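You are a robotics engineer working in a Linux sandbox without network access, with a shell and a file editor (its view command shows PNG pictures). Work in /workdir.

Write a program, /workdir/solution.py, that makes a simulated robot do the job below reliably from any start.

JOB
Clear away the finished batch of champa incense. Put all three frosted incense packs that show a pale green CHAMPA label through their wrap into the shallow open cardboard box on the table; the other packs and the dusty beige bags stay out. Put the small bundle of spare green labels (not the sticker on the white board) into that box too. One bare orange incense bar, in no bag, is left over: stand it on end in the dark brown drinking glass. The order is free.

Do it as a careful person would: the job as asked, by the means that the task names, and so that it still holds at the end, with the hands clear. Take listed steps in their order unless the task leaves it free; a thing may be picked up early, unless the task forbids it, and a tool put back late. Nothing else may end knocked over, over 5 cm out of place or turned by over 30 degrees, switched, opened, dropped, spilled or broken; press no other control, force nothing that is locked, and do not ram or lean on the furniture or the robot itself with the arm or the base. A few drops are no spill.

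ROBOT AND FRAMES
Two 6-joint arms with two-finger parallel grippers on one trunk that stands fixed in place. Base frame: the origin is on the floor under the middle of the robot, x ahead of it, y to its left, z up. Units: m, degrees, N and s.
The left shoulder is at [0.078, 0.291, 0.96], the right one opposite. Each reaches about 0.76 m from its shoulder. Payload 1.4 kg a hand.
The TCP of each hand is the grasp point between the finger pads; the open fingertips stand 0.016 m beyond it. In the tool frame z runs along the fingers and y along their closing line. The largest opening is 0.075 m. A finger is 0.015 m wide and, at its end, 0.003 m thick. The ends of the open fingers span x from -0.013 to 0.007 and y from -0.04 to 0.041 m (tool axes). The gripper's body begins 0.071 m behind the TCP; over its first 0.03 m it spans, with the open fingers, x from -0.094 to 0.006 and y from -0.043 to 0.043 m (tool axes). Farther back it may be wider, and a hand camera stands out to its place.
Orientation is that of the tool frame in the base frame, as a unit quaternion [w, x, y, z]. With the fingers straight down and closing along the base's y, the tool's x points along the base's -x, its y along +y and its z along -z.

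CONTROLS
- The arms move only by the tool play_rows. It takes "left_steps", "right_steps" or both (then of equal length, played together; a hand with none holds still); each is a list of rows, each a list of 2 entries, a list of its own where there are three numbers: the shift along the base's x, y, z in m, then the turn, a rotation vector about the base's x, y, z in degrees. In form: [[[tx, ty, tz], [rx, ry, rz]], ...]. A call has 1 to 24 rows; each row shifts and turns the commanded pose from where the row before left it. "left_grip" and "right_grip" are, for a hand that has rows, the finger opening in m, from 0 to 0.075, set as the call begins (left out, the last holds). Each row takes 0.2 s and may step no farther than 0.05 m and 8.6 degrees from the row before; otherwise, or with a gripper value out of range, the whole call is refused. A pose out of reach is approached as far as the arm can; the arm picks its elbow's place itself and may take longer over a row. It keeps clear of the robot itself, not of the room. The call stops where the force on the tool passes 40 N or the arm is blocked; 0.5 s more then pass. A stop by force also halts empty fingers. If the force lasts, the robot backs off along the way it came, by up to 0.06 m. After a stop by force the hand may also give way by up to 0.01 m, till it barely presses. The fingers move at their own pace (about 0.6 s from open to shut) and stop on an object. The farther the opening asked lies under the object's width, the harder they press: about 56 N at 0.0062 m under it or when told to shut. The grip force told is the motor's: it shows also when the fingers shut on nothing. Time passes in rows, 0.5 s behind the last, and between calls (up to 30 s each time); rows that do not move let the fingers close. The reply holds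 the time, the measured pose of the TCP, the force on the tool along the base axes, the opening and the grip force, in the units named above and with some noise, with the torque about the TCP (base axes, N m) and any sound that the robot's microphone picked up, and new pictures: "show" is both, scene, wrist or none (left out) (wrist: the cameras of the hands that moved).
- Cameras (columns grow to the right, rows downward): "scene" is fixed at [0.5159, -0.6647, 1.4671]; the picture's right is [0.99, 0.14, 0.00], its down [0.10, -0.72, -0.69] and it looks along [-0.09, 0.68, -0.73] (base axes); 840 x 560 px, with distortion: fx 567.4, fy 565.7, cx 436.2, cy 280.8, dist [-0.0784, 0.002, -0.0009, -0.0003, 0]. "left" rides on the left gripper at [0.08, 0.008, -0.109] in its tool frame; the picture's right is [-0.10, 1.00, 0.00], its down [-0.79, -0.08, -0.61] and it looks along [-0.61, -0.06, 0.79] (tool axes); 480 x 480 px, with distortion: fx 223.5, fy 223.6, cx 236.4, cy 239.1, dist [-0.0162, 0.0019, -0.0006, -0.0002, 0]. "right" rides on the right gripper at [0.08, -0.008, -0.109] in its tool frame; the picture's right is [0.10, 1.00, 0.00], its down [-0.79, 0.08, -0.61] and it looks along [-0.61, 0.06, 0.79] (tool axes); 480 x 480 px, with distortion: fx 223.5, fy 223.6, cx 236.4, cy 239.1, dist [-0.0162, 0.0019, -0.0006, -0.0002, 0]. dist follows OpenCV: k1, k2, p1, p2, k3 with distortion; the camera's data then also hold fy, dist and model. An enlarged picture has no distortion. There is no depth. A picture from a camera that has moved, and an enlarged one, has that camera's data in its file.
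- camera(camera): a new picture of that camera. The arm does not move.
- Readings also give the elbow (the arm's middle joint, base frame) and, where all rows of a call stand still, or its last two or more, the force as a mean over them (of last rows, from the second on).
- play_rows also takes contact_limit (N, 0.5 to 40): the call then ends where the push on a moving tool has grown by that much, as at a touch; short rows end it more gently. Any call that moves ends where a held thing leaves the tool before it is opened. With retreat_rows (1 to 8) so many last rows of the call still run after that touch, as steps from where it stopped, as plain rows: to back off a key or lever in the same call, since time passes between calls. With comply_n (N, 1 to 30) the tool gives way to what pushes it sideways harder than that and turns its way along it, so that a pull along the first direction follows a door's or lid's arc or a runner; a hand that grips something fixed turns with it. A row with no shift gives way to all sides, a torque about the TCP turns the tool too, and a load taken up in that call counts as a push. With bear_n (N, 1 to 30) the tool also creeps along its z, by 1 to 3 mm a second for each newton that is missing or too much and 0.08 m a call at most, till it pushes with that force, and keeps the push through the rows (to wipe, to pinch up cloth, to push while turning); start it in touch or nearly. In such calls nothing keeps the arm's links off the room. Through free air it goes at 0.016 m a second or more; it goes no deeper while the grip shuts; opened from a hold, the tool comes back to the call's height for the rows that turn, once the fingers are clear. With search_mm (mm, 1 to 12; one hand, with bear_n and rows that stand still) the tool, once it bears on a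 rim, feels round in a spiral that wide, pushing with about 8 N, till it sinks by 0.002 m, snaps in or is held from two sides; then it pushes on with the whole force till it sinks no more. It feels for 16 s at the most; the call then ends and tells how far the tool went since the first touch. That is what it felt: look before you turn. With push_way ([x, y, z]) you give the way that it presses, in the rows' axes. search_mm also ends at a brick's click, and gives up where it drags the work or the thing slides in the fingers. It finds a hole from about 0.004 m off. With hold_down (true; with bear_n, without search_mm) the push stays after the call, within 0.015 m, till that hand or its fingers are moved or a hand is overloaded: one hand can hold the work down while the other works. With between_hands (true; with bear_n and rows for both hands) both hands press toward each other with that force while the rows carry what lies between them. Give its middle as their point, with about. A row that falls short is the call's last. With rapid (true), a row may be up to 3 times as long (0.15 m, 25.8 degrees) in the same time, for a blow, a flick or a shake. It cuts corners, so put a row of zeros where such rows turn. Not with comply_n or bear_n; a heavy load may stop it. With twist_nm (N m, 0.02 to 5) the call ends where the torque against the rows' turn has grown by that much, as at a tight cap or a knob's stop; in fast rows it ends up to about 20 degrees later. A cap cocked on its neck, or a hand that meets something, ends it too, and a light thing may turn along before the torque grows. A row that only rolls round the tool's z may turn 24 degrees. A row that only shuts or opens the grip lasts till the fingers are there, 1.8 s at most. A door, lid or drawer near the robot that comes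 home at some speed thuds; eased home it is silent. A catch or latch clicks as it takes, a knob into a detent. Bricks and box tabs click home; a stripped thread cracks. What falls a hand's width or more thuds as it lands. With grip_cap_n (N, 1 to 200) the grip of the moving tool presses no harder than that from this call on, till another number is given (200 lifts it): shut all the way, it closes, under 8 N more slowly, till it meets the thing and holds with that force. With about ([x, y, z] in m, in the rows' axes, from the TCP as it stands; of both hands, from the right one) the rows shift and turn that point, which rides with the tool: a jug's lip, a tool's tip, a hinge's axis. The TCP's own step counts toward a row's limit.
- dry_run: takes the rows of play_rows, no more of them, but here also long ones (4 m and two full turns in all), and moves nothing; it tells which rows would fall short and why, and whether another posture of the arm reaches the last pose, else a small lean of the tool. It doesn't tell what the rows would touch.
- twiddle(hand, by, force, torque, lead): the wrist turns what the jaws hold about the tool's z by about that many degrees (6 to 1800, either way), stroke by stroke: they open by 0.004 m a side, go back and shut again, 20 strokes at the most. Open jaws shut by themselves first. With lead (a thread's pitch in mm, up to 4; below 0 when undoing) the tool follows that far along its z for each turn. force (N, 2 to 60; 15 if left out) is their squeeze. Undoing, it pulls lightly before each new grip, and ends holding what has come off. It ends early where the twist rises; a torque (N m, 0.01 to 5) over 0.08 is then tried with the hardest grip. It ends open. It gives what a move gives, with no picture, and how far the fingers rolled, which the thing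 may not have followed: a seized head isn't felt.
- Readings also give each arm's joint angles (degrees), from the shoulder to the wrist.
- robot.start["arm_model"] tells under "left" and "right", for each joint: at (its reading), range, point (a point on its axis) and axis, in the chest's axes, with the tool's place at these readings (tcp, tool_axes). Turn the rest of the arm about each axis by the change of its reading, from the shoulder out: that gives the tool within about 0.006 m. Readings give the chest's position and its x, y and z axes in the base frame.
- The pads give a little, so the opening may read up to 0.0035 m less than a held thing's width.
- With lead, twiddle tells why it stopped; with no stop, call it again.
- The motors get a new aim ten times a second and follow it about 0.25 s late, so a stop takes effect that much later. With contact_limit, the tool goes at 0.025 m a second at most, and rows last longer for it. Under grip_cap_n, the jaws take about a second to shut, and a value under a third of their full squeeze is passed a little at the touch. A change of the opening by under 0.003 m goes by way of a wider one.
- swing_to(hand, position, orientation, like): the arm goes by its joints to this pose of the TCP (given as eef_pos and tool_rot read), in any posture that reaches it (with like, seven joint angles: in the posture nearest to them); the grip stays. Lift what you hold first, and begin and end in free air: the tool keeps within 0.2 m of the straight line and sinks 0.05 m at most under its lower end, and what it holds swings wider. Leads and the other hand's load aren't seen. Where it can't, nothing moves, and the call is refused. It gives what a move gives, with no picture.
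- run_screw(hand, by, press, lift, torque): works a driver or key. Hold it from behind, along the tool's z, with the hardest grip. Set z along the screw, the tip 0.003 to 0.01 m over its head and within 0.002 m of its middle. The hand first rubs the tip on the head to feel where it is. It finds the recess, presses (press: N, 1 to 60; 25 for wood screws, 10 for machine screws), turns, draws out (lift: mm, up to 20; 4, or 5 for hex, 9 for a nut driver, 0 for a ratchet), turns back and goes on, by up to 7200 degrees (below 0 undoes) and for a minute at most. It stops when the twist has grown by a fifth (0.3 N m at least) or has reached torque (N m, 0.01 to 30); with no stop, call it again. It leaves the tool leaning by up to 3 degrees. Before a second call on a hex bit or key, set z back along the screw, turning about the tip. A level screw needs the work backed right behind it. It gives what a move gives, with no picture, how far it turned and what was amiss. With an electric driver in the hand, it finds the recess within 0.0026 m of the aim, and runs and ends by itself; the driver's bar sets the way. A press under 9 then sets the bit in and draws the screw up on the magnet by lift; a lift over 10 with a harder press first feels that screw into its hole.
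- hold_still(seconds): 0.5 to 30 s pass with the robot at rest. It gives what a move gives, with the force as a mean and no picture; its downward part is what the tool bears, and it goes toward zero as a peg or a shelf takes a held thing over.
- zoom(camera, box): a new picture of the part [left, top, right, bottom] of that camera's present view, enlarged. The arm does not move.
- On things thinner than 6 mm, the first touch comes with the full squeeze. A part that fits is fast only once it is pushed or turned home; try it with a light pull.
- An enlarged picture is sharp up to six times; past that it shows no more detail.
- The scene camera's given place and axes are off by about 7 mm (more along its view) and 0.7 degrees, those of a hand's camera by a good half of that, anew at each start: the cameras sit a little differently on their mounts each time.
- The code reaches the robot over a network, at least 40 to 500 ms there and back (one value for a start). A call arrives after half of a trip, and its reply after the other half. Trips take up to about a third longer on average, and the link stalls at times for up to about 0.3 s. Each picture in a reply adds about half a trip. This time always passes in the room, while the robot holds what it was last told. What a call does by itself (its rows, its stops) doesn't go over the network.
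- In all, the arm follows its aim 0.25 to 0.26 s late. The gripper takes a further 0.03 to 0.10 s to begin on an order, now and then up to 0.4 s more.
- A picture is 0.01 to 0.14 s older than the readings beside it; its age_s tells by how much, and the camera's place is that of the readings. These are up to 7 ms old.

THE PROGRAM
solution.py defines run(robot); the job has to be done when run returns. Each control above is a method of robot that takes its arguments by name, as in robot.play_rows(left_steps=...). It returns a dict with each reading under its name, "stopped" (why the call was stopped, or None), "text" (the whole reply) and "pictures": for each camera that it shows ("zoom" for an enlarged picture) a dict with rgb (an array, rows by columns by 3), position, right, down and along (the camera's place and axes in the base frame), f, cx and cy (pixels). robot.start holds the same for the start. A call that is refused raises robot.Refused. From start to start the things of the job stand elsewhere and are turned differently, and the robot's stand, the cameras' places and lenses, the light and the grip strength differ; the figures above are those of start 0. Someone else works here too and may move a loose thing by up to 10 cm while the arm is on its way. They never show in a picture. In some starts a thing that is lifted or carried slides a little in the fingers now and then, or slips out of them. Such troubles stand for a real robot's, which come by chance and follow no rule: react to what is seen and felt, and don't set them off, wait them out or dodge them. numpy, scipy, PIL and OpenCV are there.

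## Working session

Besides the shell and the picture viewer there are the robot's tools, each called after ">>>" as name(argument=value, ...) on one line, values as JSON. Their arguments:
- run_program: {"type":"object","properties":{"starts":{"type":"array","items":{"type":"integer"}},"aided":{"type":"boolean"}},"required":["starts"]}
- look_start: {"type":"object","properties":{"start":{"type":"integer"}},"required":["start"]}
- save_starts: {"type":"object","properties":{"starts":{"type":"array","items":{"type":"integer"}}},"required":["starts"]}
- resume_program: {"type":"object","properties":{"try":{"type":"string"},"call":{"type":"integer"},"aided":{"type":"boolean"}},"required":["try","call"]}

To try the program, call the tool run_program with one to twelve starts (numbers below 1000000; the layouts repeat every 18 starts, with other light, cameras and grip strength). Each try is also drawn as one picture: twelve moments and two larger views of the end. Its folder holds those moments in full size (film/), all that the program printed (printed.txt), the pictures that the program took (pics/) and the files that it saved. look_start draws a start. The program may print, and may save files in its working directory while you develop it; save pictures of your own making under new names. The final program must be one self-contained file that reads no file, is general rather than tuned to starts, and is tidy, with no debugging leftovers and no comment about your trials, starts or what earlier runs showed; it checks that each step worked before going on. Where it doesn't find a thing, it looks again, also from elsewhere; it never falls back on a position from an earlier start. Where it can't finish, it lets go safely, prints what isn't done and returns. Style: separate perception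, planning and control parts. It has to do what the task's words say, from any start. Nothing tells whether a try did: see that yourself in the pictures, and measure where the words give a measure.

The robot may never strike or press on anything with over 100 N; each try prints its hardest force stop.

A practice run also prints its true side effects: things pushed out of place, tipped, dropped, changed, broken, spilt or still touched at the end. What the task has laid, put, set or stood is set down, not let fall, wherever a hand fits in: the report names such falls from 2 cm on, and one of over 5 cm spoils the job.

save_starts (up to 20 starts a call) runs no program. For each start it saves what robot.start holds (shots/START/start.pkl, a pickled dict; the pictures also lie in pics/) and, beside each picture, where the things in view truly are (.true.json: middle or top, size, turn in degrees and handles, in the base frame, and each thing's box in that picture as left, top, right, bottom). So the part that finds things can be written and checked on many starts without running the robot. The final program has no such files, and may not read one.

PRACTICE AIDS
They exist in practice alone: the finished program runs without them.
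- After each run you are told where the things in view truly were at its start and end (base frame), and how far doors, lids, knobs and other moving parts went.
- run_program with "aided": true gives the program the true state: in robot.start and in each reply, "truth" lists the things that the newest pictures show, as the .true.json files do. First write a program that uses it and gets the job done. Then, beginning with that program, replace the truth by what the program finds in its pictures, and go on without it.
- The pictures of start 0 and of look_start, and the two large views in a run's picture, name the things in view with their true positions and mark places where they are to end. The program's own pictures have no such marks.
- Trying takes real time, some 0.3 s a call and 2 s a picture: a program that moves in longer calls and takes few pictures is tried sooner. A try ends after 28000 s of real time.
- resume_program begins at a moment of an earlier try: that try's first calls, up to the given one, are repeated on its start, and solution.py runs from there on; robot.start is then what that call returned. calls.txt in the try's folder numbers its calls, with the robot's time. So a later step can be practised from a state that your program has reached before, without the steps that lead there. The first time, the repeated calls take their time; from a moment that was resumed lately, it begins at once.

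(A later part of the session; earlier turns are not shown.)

```bash
cd /workdir; cat src/60_job.py
```

```text
# ======================================================================================
# The job
# ======================================================================================

class Job:
    """Looks, does the best next action, and looks again, until all is done."""

    MOST_ACTIONS, MOST_SETBACKS = 36, 12
    PARK = (0.24, 0.44, 1.0)                 # the left hand's; the right one's is opposite
    FIRST_LOOK = {"left": (0.43, 0.16, 0.94), "right": (0.35, -0.2, 0.96)}
    LOOKOUTS = ((0.45, 0.1), (0.42, -0.2), (0.62, -0.05), (0.55, 0.25), (0.3, 0.0), (0.55, -0.35))
    LAST_LOOK = 0.03                         # how high over its grasp a hand takes its last picture
    GRIP_WIDTHS = {"bar": (0.007, 0.02), "pack": (0.026, 0.048), "bundle": (0.026, 0.054)}

    def __init__(self, robot):
        self.eyes = Eyes(robot)
        self.body = Body(robot, self.eyes.rigs)
        self.setbacks = []
        self.aim = None                      # the hand and the pose that the present step is about
        self.unconfirmed = []
        self.held = None                     # the action whose thing is in a hand
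        self.placed = None                   # the thing that has just been let go where it belongs

    @property
    def scene(self):
        return self.eyes.scene

    def work(self):
        self.get_bearings()
        lookouts = list(self.LOOKOUTS)
        for _ in range(self.MOST_ACTIONS):
            if not self.undone() or len(self.setbacks) >= self.MOST_SETBACKS:
                return
            action = self.planner().next_action() if self.scene.box and self.scene.glass else None
            if action:
                self.attempt(action)
                lookouts = list(self.LOOKOUTS)
            elif lookouts:
                self.scene.loose = [thing for thing in self.scene.loose if thing.view.camera != "scene"]
                self.look_at(lookouts.pop(0))
            else:
                return

    def undone(self):
        return [kind for kind in COUNTS if self.scene is None or self.scene.to_do(kind)]

    def planner(self):
        return Planner(self.scene, {hand: self.eyes.rigs[hand].error for hand in HANDS}, self.setbacks)

    def note(self, trouble):
        print(f"Another try is needed: {trouble}.")
        self.setbacks.append(self.aim)

    # ---- looking ----

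    def get_bearings(self):
        """Calibrate the cameras against each other and take stock of the table."""
        views = [self.eyes.view(self.body.reply, hand) for hand in HANDS]
        reply = self.move_both({h: (np.array(self.FIRST_LOOK[h]), tool_axes(0.0)) for h in HANDS}, "wrist")
        views += [self.eyes.view(reply, hand) for hand in HANDS]
        reply = self.move_both({hand: self.park_pose(hand) for hand in HANDS}, "scene")
        self.eyes.calibrate(reply, views)
        self.eyes.survey(reply, views[::-1])

    def look_at(self, place):
        """Take stock again, with a hand's picture of a place besides."""
        hand, pose = self.planner().lookout(np.asarray(place))
        view = self.eyes.located(self.travel(hand, pose, MAX_OPENING, "wrist"), hand)
        self.eyes.survey(self.park(hand), [view])

    def locate_hand(self, reply, hand):
        view = self.eyes.located(reply, hand, held_points(self.held) if self.held else None)
        self.body.posture_errors[hand] = view.own_error
        return view

    def holders_moved(self, view):
        before = self.scene.box, self.scene.glass
        self.eyes.find_holders([view])
        return any(np.abs(old.corners() - new.corners()).max() > 0.012
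                   for old, new in zip(before, (self.scene.box, self.scene.glass)))

    # ---- moving ----

    def move_both(self, poses, show):
        """Take both hands, high over everything, to their poses."""
        return self.body.follow({hand: between(self.body.joints(hand), arm_joints(hand, *pose), 30)
                                 for hand, pose in poses.items()}, show=show)

    def travel(self, hand, pose, opening, show):
        """Go through the air to a pose; the fingers go to the opening, if one is given."""
        self.body.posture_errors[hand] = np.zeros(6)
        room = Room(self.scene, self.held and self.held.thing)
        route = find_route(room, hand, self.body.joints(hand), arm_joints(hand, *pose), self.body.offsets(hand),
                           opening or self.body.width(hand), self.held and held_points(self.held))
        return self.body.follow({hand: route}, {hand: opening} if opening else {}, show)

    def park_pose(self, hand):
        return np.array(self.PARK) * [1, SIDE[hand], 1], tool_axes(0.0, 15 * DEG)

    def park(self, hand):
        try:
            return self.travel(hand, self.park_pose(hand), None, "scene")
        except Trouble:
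            self.body.rise(hand, 0.08)
            return self.travel(hand, self.park_pose(hand), None, "scene")

    # ---- actions ----

    def attempt(self, action):
        """Do an action, get the arm out of the way, and see what has come of it."""
        hand, thing = action.hand, action.thing
        self.placed, moved = None, False
        try:
            pose = self.approach(action)
            (self.push if action.kind == "push" else self.pick)(action, pose)
            moved = True
            if self.held:
                self.carry(hand)
        except Trouble as trouble:
            self.note(trouble)
            self.back_off(hand)
        if moved or thing.view.camera != "scene":
            self.scene.loose.remove(thing)
        reply = self.park(hand)
        if self.placed:
            self.check_placed(self.placed, self.eyes.view(reply, "scene"))
        self.eyes.survey(reply)
        if thing.kind in self.scene.dropped and thing.kind in self.scene.unseen():
            self.look_at(self.scene.box.centre)

    def approach(self, action):
        """Go close above the thing and look again; gives the tool's pose for where it truly lies."""
        hand, thing = action.hand, action.thing
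        pose = compose(frame(thing), action.grasp)
        self.aim = hand, pose
        reply = self.travel(hand, raised(pose, action.hover), action.opening, "both")
        self.scene.clutter.clear([self.locate_hand(reply, hand)], self.scene.things())
        if self.holders_moved(self.eyes.view(reply, "scene")):
            raise Trouble("the box or the glass has been moved")
        reply = self.body.move(hand, raised(pose, self.LAST_LOOK), show="both")
        close = self.eyes.view(reply, hand)
        close.own_error = self.body.posture_errors[hand]
        found = self.eyes.confirm(thing, close, self.eyes.view(reply, "scene"))
        if found is None and not any(np.linalg.norm(thing.centre - c) < 0.006 for c in self.unconfirmed):
            self.unconfirmed.append(thing.centre)
            raise Trouble("it is not where it was seen")
        return compose(frame(found or thing), action.grasp)

    def push(self, action, start):
        hand = action.hand
        if self.body.touch_down(hand, start, 0.012) > 0.011:
            raise Trouble("the fingers have not got down behind it")
        end = start[0] + action.goal[0] - frame(action.thing)[0]
        self.body.move(hand, (at_height(end, self.body.pose(hand)[0][2]), start[1]), pace=0.45)
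        self.body.rise(hand, action.hover)

    def pick(self, action, pose):
        hand, (least, most) = action.hand, self.GRIP_WIDTHS[action.thing.kind]
        if self.body.touch_down(hand, pose, 0.014) > 0.013:
            raise Trouble("the fingers have not got down beside it")
        if not least < self.body.grip(hand, 0.0) < most:
            self.body.grip(hand, action.opening)
            raise Trouble("the fingers have not closed on it")
        self.held = action

    def still_holds(self):
        if self.held and self.body.width(self.held.hand) < self.GRIP_WIDTHS[self.held.thing.kind][0]:
            self.scene.dropped.add(self.held.thing.kind)
            self.held = None
        return bool(self.held)

    def check_held(self):
        if not self.still_holds():
            raise Trouble("it has slipped from the fingers")

    def carry(self, hand):
        """Lift the held thing and set it down at its goal."""
        self.body.rise(hand, self.held.hover)
        for _ in range(3):
            self.check_held()
            action = self.held
            where = "table" if action.kind == "shift" else "glass" if action.thing.kind == "bar" else "box"
            pose = compose(action.goal, action.grasp)
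            self.aim = hand, pose
            reply = self.travel(hand, raised(pose, HOVER[where]), None, "both")
            self.check_held()
            whole = self.eyes.view(reply, "scene")
            if not self.holders_moved(whole):
                break
            self.held = self.planner().new_goal(action, (action.kind, "shift")) or action
        else:
            raise Trouble("its place keeps changing")
        if where == "glass":
            pose = self.aim_bar(action, pose, whole)
        else:
            self.locate_hand(reply, hand)
        self.set_down(hand, pose, where)
        if where != "table":
            position, axes = action.goal
            heading = np.arctan2(axes[1, 0], axes[0, 0])
            self.placed = replace(action.thing, centre=position[:2], heading=heading, foot=position[2])

    def aim_bar(self, action, pose, view):
        """Bring the hanging bar's foot over the middle of the glass; gives the corrected goal of the tool."""
        hand, (length, _, height) = action.hand, action.thing.size
        ends = (np.array([(-length, 0, height), (length, 0, height)]) / 2 - action.grasp[0]) @ action.grasp[1]
        ends = ends[np.argsort(ends @ pose[1][2])]
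        for above in (0.155, None):
            position, axes = self.body.pose(hand)
            error = self.eyes.bar_foot_error(view, *(position + ends @ axes.T))
            if error is None:
                raise Trouble("its foot is not seen over the glass")
            corrected = pose[0] - error, pose[1]
            if above:
                view = self.eyes.view(self.body.move(hand, raised(corrected, above), show="scene"), "scene")
        return corrected

    def set_down(self, hand, pose, where):
        expected = 0.0 if where == "glass" else self.held.goal[0][2] - TABLE_Z
        height = self.body.touch_down(hand, pose, expected + 0.022)
        self.check_held()
        if expected + height > (0.03 if where == "table" else 0.052):
            raise Trouble("something is in the way where it should go")
        self.let_go(hand, 0.014 if where == "glass" else RELEASE_SLACK)
        self.body.rise(hand, min(HOVER[where], 0.1))

    def let_go(self, hand, slack):
        self.body.grip(hand, min(self.body.width(hand) + 0.002 + 2 * slack, MAX_OPENING))
        self.held = None

    def back_off(self, hand):
        """After trouble: rise clear of everything, and lay what is still held down on the table."""
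        for _ in range(3):
            try:
                position, axes = self.body.pose(hand)
                held = held_points(self.held) if self.still_holds() else [(0, 0, FINGER_TIP)]
                clear = HOVER["glass" if self.held and self.held.thing.kind == "bar" else "box"]
                self.body.rise(hand, max(TABLE_Z + clear - (position + held @ axes.T)[:, 2].min(), 0.0))
                if self.held:
                    spare = self.planner().new_goal(self.held, ("shift", "put")) or self.held
                    self.held = replace(spare, hover=0.0)
                    self.carry(hand)
                return
            except Trouble as trouble:
                if self.held:
                    self.note(trouble)
        self.put_down_here()

    def put_down_here(self):
        """The last resort: lower what is held until it rests on something, and let go."""
        if self.still_holds():
            hand = self.held.hand
            position, axes = self.body.pose(hand)
            self.body.touch_down(hand, (at_height(position, TABLE_Z + FINGER_TIP), axes), 0.01)
            self.let_go(hand, RELEASE_SLACK)
            self.body.rise(hand, HOVER["box"])

    def check_placed(self, thing, view):
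        self.eyes.find_holders([view])
        if thing.kind == "bar":
            self.scene.bar_stands = self.eyes.bar_is_in_glass(view)
            return
        share = covers_box_floor(view, self.scene.box, thing)
        if share is None or share > 0.2:
            self.scene.boxed.append(thing)


def run(robot):
    job = Job(robot)
    try:
        job.work()
    except Trouble as trouble:
        print(f"The job cannot go on: {trouble}.")
        job.put_down_here()
    for kind in job.undone():
        print(f"Not done: {kind}.")
```

```bash
cd /workdir; cat src/00_head.py src/10_geometry.py src/35_survey.py src/50_control.py
```

```text
"""Clear away a batch of champa incense.

The three CHAMPA packs and the bundle of spare labels go into the cardboard box, and the bare
bar is stood on end in the glass.  The file has five parts: geometry, perception, planning,
control and the job itself.  Lengths are in metres and angles in radians unless a name says
otherwise; all poses are in the robot's base frame.
"""
import itertools
from dataclasses import dataclass, field, replace

import cv2
import numpy as np
from scipy import ndimage
from scipy.optimize import least_squares
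from scipy.spatial.transform import Rotation

cv2.setNumThreads(1)

# ======================================================================================
# Geometry: the robot's build and the sizes of the things
# ======================================================================================

DEG = np.pi / 180
UP = np.array([0.0, 0.0, 1.0])
HANDS = ("left", "right")
SIDE = {"left": 1, "right": -1}

TABLE_Z = 0.75
STAND_EDGE, STAND_SIDE, STAND_TOP = 0.15, 0.44, 0.85     # the beam that the arms stand on
WORK_AREA = (0.14, 0.86, -0.50, 0.44)        # x0, x1, y0, y1: what the arms can get at

MAX_OPENING = 0.075
FINGER_TIP = 0.016                           # how far the fingertips stand beyond the TCP
# A finger's cross-sections in the tool frame: z, x from, x to, thickness.
FINGER_SECTIONS = np.array([(0.016, -0.006, 0.004, 0.002), (0.0, -0.013, 0.006, 0.006),
                            (-0.02, -0.032, 0.007, 0.012), (-0.04, -0.06, 0.007, 0.019),
                            (-0.055, -0.094, 0.007, 0.024), (-0.075, -0.094, 0.007, 0.024)])
HAND_CAMERA = np.array([0.088, 0.0, -0.119])
SHOULDER = np.array([0.06, 0.3, 0.96])       # the left arm's first axis; the right is opposite
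SHOULDER_OFFSET = 0.02
UPPER_ARM = 0.264
FOREARM = (0.245, 0.06)
WRIST_LINK = 0.074
WRIST_IN_TOOL = np.array([-0.044, 0.0, -0.1662])


def unit(angle):
    """The level unit vector(s) at this heading."""
    return np.stack([np.cos(angle), np.sin(angle)], -1)


def at_height(places, z):
    places = np.asarray(places, float)[..., :2]
    return np.concatenate([places, np.broadcast_to(z, places.shape[:-1])[..., None]], -1)


def wrap(angle, period=2 * np.pi):
    return (angle + period / 2) % period - period / 2


def turn(vector):
    """Rotation matrix of a rotation vector."""
    return Rotation.from_rotvec(vector).as_matrix()


def turn_between(first, second):
    """The rotation vector, in base axes, that takes one orientation to another."""
    return Rotation.from_matrix(second @ first.T).as_rotvec()


def tool_axes(heading, pitch=0.0, roll=0.0):
    """A tool that points down with its camera behind it, leaning ahead and then to the left."""
    angles = np.stack(np.broadcast_arrays(heading, -np.asarray(pitch, float), roll), -1)
    matrices = Rotation.from_euler("ZYX", angles.reshape(-1, 3)).as_matrix()
    return (matrices * [-1, 1, -1]).reshape(angles.shape[:-1] + (3, 3))


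def read_pose(reply, hand):
    w, x, y, z = reply[hand + "_tool_rot"]
    return np.array(reply[hand + "_eef_pos"], float), Rotation.from_quat([x, y, z, w]).as_matrix()


def between(first, second, count):
    return np.linspace(np.asarray(first, float), np.asarray(second, float), count)


def dot(first, second):
    return (first * second).sum(-1)


def arm_joints(hand, position, axes):
    """The six joint angles for the tool pose(s), elbow up; NaN where out of reach."""
    side, x, z = SIDE[hand], axes[..., 0], axes[..., 2]
    wrist = position + axes @ WRIST_IN_TOOL - SHOULDER * [1, side, 1]
    swing = np.arctan2(wrist[..., 1], wrist[..., 0])
    out, across = at_height(unit(swing), 0), at_height(unit(swing + np.pi / 2), 0)
    slope = np.arctan2(z[..., 2], dot(z, out))
    far = dot(wrist, out) - WRIST_LINK * np.cos(slope) - SHOULDER_OFFSET
    high = wrist[..., 2] - WRIST_LINK * np.sin(slope)
    span = np.hypot(far, high)
    with np.errstate(invalid="ignore"):
        upper = np.arctan2(high, far) + np.arccos(
            (UPPER_ARM ** 2 + span ** 2 - np.hypot(*FOREARM) ** 2) / (2 * UPPER_ARM * span))
    fore = (np.arctan2(high - UPPER_ARM * np.sin(upper), far - UPPER_ARM * np.cos(upper))
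            - np.arctan2(*FOREARM[::-1]))
    under = np.sin(slope)[..., None] * out - np.cos(slope)[..., None] * UP
    roll = np.arctan2(dot(np.cross(under, x), z), dot(under, x))
    yaw = np.arcsin(np.clip(dot(z, across), -1, 1))
    return np.stack([-side * swing, np.pi / 2 - upper, upper - fore, wrap(fore - slope),
                     np.pi / 2 + side * yaw, -side * roll], -1)


def arm_pose(hand, joints):
    """The tool's position and axes at the joint angles."""
    side = SIDE[hand]
    swing, lift, bend, pitch, yaw, roll = np.moveaxis(np.asarray(joints)[..., None], -2, 0)
    out, across = (at_height(unit(a - side * swing[..., 0]), 0) for a in (0, np.pi / 2))

    def sloping(angle):
        return np.cos(angle) * out + np.sin(angle) * UP

    fore = np.pi / 2 - lift - bend
    link, under = sloping(fore - pitch), sloping(fore - pitch - np.pi / 2)
    wrist = (SHOULDER * [1, side, 1] + SHOULDER_OFFSET * out + UPPER_ARM * sloping(np.pi / 2 - lift)
             + FOREARM[0] * sloping(fore) + FOREARM[1] * sloping(fore + np.pi / 2) + WRIST_LINK * link)
    z = np.sin(yaw) * link - side * np.cos(yaw) * across
    sideways = np.sin(yaw) * across + side * np.cos(yaw) * link
    x = np.cos(roll) * under - side * np.sin(roll) * sideways
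    y = np.cos(roll) * sideways + side * np.sin(roll) * under
    axes = np.stack([x, y, z], -1)
    return wrist - axes @ WRIST_IN_TOOL, axes


def finger_rings(opening, side):
    """The corners of one finger's cross-sections in the tool frame."""
    inner = side * opening / 2
    return np.array([[(a, inner, z), (b, inner, z), (b, inner + side * t, z), (a, inner + side * t, z)]
                     for z, a, b, t in FINGER_SECTIONS])


def arm_spheres(reply, hand):
    """Spheres (x, y, z, radius) that enclose an arm and its hand as they now stand."""
    position, axes = read_pose(reply, hand)
    shoulder = SHOULDER * [1, SIDE[hand], 1]
    elbow = np.array(reply[hand + "_elbow"])
    reach = reply[hand + "_grip_width"] / 2
    in_tool = [(-0.044, 0, -0.24, 0.07), (-0.044, 0, -0.166, 0.1), (-0.044, 0, -0.1, 0.078),
               (0.03, 0, -0.122, 0.026), (0.06, 0, -0.122, 0.026), (*HAND_CAMERA, 0.032)]
    for side in (-1, 1):
        in_tool += [(-0.002, side * (reach + 0.003), 0.004, 0.016),
                    (-0.013, side * (reach + 0.006), -0.02, 0.026),
                    (-0.016, side * (reach + 0.011), -0.052, 0.032),
                    (-0.066, side * (reach + 0.011), -0.062, 0.036)]
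    spheres = np.array(in_tool)
    spheres[:, :3] = position + spheres[:, :3] @ axes.T
    links = np.vstack([between(shoulder, elbow, 6), between(elbow, spheres[0, :3], 7)])
    return np.vstack([spheres, np.c_[links, np.full(len(links), 0.075)]])


# ======================================================================================
# Perception: keeping track of the whole table
# ======================================================================================

@dataclass
class Scene:
    """What is known of the table."""
    edge: float
    clutter: Clutter
    viewpoint: np.ndarray
    box: Thing = None
    glass: Thing = None
    bowls: list = field(default_factory=list)
    loose: list = field(default_factory=list)        # things of the job that lie on the table
    boxed: list = field(default_factory=list)        # those that lie in the box
    bar_stands: bool = False
    dropped: set = field(default_factory=set)        # kinds of which one has slipped from the fingers

    @property
    def area(self):
        return self.edge + 0.01, 0.8, -0.55, 0.42

    def to_do(self, kind):
        """How many things of a kind are not yet where they belong."""
        done = sum(thing.kind == kind for thing in self.boxed) + (kind == "bar" and self.bar_stands)
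        return COUNTS[kind] - done

    def unseen(self):
        """The kinds of things that are needed and have not been found."""
        lost = [kind for kind in COUNTS if sum(thing.kind == kind for thing in self.loose) < self.to_do(kind)]
        return lost + [kind for kind in ("box", "glass") if getattr(self, kind) is None]

    def things(self):
        return [thing for thing in (self.box, self.glass, *self.bowls, *self.loose) if thing]


COUNTS = {"bar": 1, "pack": 3, "bundle": 1}


def turned_like(thing, earlier):
    """The same pose, with the one of its two headings that is nearer to the earlier one."""
    return replace(thing, heading=earlier.heading + wrap(thing.heading - earlier.heading, np.pi))


class Eyes:
    """Takes and reads the pictures."""

    def __init__(self, robot):
        self.robot = robot
        self.rigs = {name: Rig() for name in ("scene",) + HANDS}
        self.registration = Registration(self.rigs)
        self.scene = self.overview = None
        self.reply, self.close_ups = robot.start, []
        self.freshest = {}                   # for each camera, the highest freshness of a pack so far

    def view(self, reply, camera):
        if camera == "scene":
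            self.reply, self.close_ups = reply, []
        return View(reply["pictures"][camera], camera, self.rigs[camera], reply)

    def calibrate(self, reply, hand_views):
        overview = self.view(reply, "scene")
        self.registration.calibrate(overview, hand_views)
        edge = find_table_edge([overview, *hand_views])
        self.scene = Scene(edge, Clutter(edge), overview.pose()[0])

    def located(self, reply, hand, held=None):
        """A hand's picture with its true pose; `held` are tool-frame points of a thing in that hand."""
        view = self.view(reply, hand)
        if held is not None:
            view.hide(view.tool[0] + held @ view.tool[1].T, 20, np.zeros(6))
        self.registration.locate(self.overview, view)
        return view

    def close_up(self, view, points):
        """An enlarged part of the newest scene picture that shows these points."""
        if view.camera != "scene":
            return view
        for close in self.close_ups:
            pixels = close.project(points)
            if (pixels > 0).all() and (pixels < close.pixels.shape[1::-1]).all():
                return close
        pixels, whole = view.project(points), np.array(view.pixels.shape[1::-1])
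        size = whole * np.clip((1.5 * np.ptp(pixels, axis=0) / whole).max(), 0.25, 1)
        corner = np.clip((pixels.min(0) + pixels.max(0) - size) / 2, 0, whole - size)
        zoom = self.robot.zoom(camera="scene", box=[int(v) for v in (*corner, *(corner + size))])
        self.close_ups.append(View(zoom["pictures"]["zoom"], "scene", self.rigs["scene"], self.reply))
        return self.close_ups[-1]

    def survey(self, reply, hand_views=()):
        """Take stock in a scene picture with the arms out of the way, and in hand pictures.

        What looks as it did is kept, and the rest is sought all over the table.
        """
        scene, self.overview = self.scene, self.view(reply, "scene")
        views = [self.overview, *hand_views]
        self.find_holders(views)
        self._find_bowls(views)
        alike = {thing: likeness(thing.view, self.overview, thing) if thing.view.camera == "scene" else 1.0
                 for thing in scene.loose}
        scene.loose = [thing for thing, value in alike.items() if value > 0.95]
        doubtful = [thing for thing, value in alike.items() if 0.65 < value <= 0.95]
        for kind in ("pack", "bar", "bundle"):
            for view in views:
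                if kind in scene.unseen():
                    self._add(self._find(view, kind))
        self._add(doubtful)
        scene.clutter.update(self.overview, hand_views, scene.things())

    def find_holders(self, views):
        """Find the box and the glass; what lies in the box goes with it."""
        scene, area = self.scene, (self.scene.edge, 0.8, -0.45, 0.4)
        old, box, glass = scene.box, None, None
        for view in views:
            box = box or (old and refit(view, old)) or find_box(view, area)
            near = find_rings(view, "glass", around(scene.glass.centre, 0.012), 0.45) if scene.glass else []
            glass = glass or (near[0] if near else find_glass(view, area))
        if old and box:
            box = turned_like(box, old)
            scene.boxed = [replace(t, centre=box.centre + old.local(t.centre) @ box.axes,
                                   heading=t.heading + box.heading - old.heading) for t in scene.boxed]
        scene.box, scene.glass = box or old, glass or scene.glass

    def _find_bowls(self, views):
        """Find the low round things; the rim and the foot of the glass look like them too."""
        scene = self.scene
        for view in views if scene.glass else ():
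            origin = view.pose()[0]
            above = origin[2] - TABLE_Z - np.array([SIZES["bowl"][2], SIZES["glass"][2]])
            mimics = scene.glass.centre, origin[:2] + (scene.glass.centre - origin[:2]) * above[0] / above[1]
            for bowl in find_rings(view, "bowl", scene.area, 0.58):
                others = [b for b in scene.bowls if np.linalg.norm(b.centre - bowl.centre) > 0.13]
                apart = np.linalg.norm(bowl.centre - mimics, axis=1).min() > 0.06
                if apart and (view is self.overview or len(others) == len(scene.bowls) < 2):
                    scene.bowls = others + [bowl]

    def _add(self, things):
        for thing in things:
            if thing.kind in self.scene.unseen() and self._is_new(thing):
                self.scene.loose.append(thing)

    def _is_new(self, thing):
        """Whether this is not a part of something known; only what was dropped may lie on or in that."""
        scene = self.scene
        if any(overlap(thing, other) for other in scene.loose + scene.boxed if other.kind == thing.kind):
            return False
        return thing.kind in scene.dropped or all(
            other.outside(thing.centre) > 0 for other in scene.things() if other is not scene.glass)

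    def _find(self, view, kind):
        """The things of a kind that a view shows and that are not yet known, likeliest first."""
        rough = [thing for thing in search(view, kind, self.scene.area, 12)
                 if thing.score > 0.7 * MODELS[kind].least and self._is_new(thing)]
        rough = self._fresh(view, rough)[:5] if kind == "pack" else rough[:2]
        found = [refit(self.close_up(view, block_points(t, 0.025)), self._settled(t)) for t in rough]
        found = distinct([replace(t, view=view) for t in found if t and t.score > MODELS[kind].sure])
        return sorted(found, key=lambda t: t.foot)

    def _settled(self, thing):
        box = self.scene.box
        return replace(thing, foot=BOX_FLOOR if box and box.outside(thing.centre) < 0 else TABLE_Z)

    def _fresh(self, view, packs):
        """Those that are not dusty bags with a greenish stain."""
        values = [pack_freshness(view, pack) for pack in packs]
        best = max([self.freshest.get(view.camera, -1)] + [v for v, p in zip(values, packs) if p.score > 0.5])
        self.freshest[view.camera] = best
        return [pack for pack, value in zip(packs, values) if value > best - 0.15]

    def confirm(self, thing, close, whole):
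        """The exact pose of a thing that a hand hovers over, or None if it is no longer there."""
        found = refit(close, thing, 0.03)
        if found and found.score > 0.6 * thing.score:
            along, across = thing.local(found.centre)
            if abs(along) < 0.016 and abs(across) < 0.012:
                share = 1.0 if thing.kind == "bundle" else 0.5
                return replace(thing, centre=thing.centre + [share * along, across] @ thing.axes,
                               heading=turned_like(found, thing).heading)
            if found.score > 0.9 * thing.score:
                return None
        alike = max(likeness(thing.view, close, thing, 0.006), likeness(thing.view, whole, thing) - 0.2)
        return thing if alike > 0.45 else None

    def bar_foot_error(self, view, foot, top):
        """The true place of a hanging bar's foot less the expected one, or None if it is not seen."""
        points = np.array([foot, top])[:, None] + 0.045 * np.vstack([np.eye(3), -np.eye(3)])
        shift, score = find_bar_foot(self.close_up(view, points.reshape(-1, 3)), foot, top)
        return shift if score > 0.3 else None

    def bar_is_in_glass(self, view):
        tall = replace(self.scene.glass, size=(0.1, 0.1, 0.18))
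        return bar_in_glass(self.close_up(view, block_points(tall)), self.scene.glass) > 0.3


# ======================================================================================
# Control
# ======================================================================================

class Trouble(Exception):
    """A step has not worked out."""


class Body:
    """Moves the arms along paths of true joint angles and minds what they have been told."""

    ROW_SHIFT, ROW_TURN, MOST_ROWS = 0.046, 8 * DEG, 24
    STILL = [[0.0, 0.0, 0.0], [0.0, 0.0, 0.0]]
    SAG = 0.012                              # how far a soft arm stays behind when it turns to rise
    # Newtons that count as a touch in each attempt, and the height up to which that is believed.
    TOUCHES = ((9, 0.003), (15, 0.007), (22, 0.01), (22, 0.01))

    def __init__(self, robot, rigs):
        self.robot, self.rigs, self.reply = robot, rigs, robot.start
        self.aims = {hand: read_pose(robot.start, hand) for hand in HANDS}
        self.posture_errors = {hand: np.zeros(6) for hand in HANDS}

    def offsets(self, hand):
        return self.rigs[hand].error + self.posture_errors[hand]

    def joints(self, hand):
        return arm_joints(hand, *read_pose(self.reply, hand)) + self.offsets(hand)

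    def pose(self, hand):
        return arm_pose(hand, self.joints(hand))

    def width(self, hand):
        return self.reply[hand + "_grip_width"]

    def follow(self, paths, grips=None, show="none", pace=1.0):
        """Play a path for one hand or for both; the hands come to rest before a picture."""
        rows = {hand: self._rows(hand, path, pace) for hand, path in paths.items()}
        count = max(map(len, rows.values())) + (1 if show == "none" else 2)
        calls = np.array_split(np.arange(count), -(-count // self.MOST_ROWS))
        for part in calls:
            steps = {hand: [own[k] if k < len(own) else self.STILL for k in part] for hand, own in rows.items()}
            if self._play(steps, grips or {}, show=show if part is calls[-1] else "none"):
                raise Trouble(self.reply["stopped"].split(";")[0])
        return self.reply

    def move(self, hand, pose, **options):
        return self.follow({hand: straight(hand, self.pose(hand), pose)}, **options)

    def grip(self, hand, opening):
        self._play({hand: [self.STILL]}, {hand: opening})
        return self.width(hand)

    def rise(self, hand, height):
        """Go straight up, as far as the arm reaches."""
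        start = self.pose(hand)
        path = straight(hand, start, raised(start, height + self.SAG))
        reached = np.isfinite(path).all(1).cumprod().sum()
        if reached > 1:
            self.follow({hand: path[:reached]})

    def touch_down(self, hand, pose, beyond):
        """Feel down to a pose, and at most so far beyond it; tells how far above it the hand has stopped.

        Friction keeps the joints behind their command, so that lag is measured and made up for.
        It can also feign a touch, so after an early one the hand tries again more firmly.
        """
        height = self.pose(hand)[0][2] - pose[0][2]
        self.move(hand, raised(pose, height - 0.012))
        lag = arm_joints(hand, *self.aims[hand]) - arm_joints(hand, *read_pose(self.reply, hand))
        for force, believed in self.TOUCHES:
            start = raised(pose, self.pose(hand)[0][2] - pose[0][2])
            rows = self._rows(hand, straight(hand, start, raised(pose, -beyond)) + lag, 0.25)
            touched = self._play({hand: rows[:self.MOST_ROWS]}, {}, contact_limit=force)
            height = self.pose(hand)[0][2] - pose[0][2]
            if not touched or height < believed:
                break
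        return height

    def _rows(self, hand, path, pace):
        joints = np.vstack([arm_joints(hand, *self.aims[hand]), path[1:] - self.offsets(hand)])
        if not np.isfinite(joints).all():
            raise Trouble("a pose is out of reach")
        position, axes = arm_pose(hand, joints)
        effort = np.maximum(np.linalg.norm(np.diff(position, axis=0), axis=1) / self.ROW_SHIFT,
                            Rotation.from_matrix(axes[1:] @ axes[:-1].transpose(0, 2, 1)).magnitude() / self.ROW_TURN)
        progress = np.r_[0, np.cumsum(effort / pace + 1e-9)]
        marks = np.linspace(0, progress[-1], int(np.ceil(progress[-1])) + 1)
        position, axes = arm_pose(hand, np.array([np.interp(marks, progress, angles) for angles in joints.T]).T)
        return [[(position[k + 1] - position[k]).tolist(), (turn_between(axes[k], axes[k + 1]) / DEG).tolist()]
                for k in range(len(marks) - 1)]

    def _play(self, steps, grips, **options):
        """Play rows; tells whether the call was stopped."""
        options.update({hand + "_steps": rows for hand, rows in steps.items()})
        options.update({hand + "_grip": float(opening) for hand, opening in grips.items()})
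        try:
            self.reply = self.robot.play_rows(**options)
        except self.robot.Refused as refusal:
            raise Trouble(f"a move was refused ({refusal})") from refusal
        for hand, rows in steps.items():
            for shift, rotation in rows:
                position, axes = self.aims[hand]
                self.aims[hand] = position + shift, turn(np.array(rotation) * DEG) @ axes
            if self.reply["stopped"] or any(key.startswith(hand + " hand out of reach") for key in self.reply):
                self.aims[hand] = read_pose(self.reply, hand)
        return bool(self.reply["stopped"])
```

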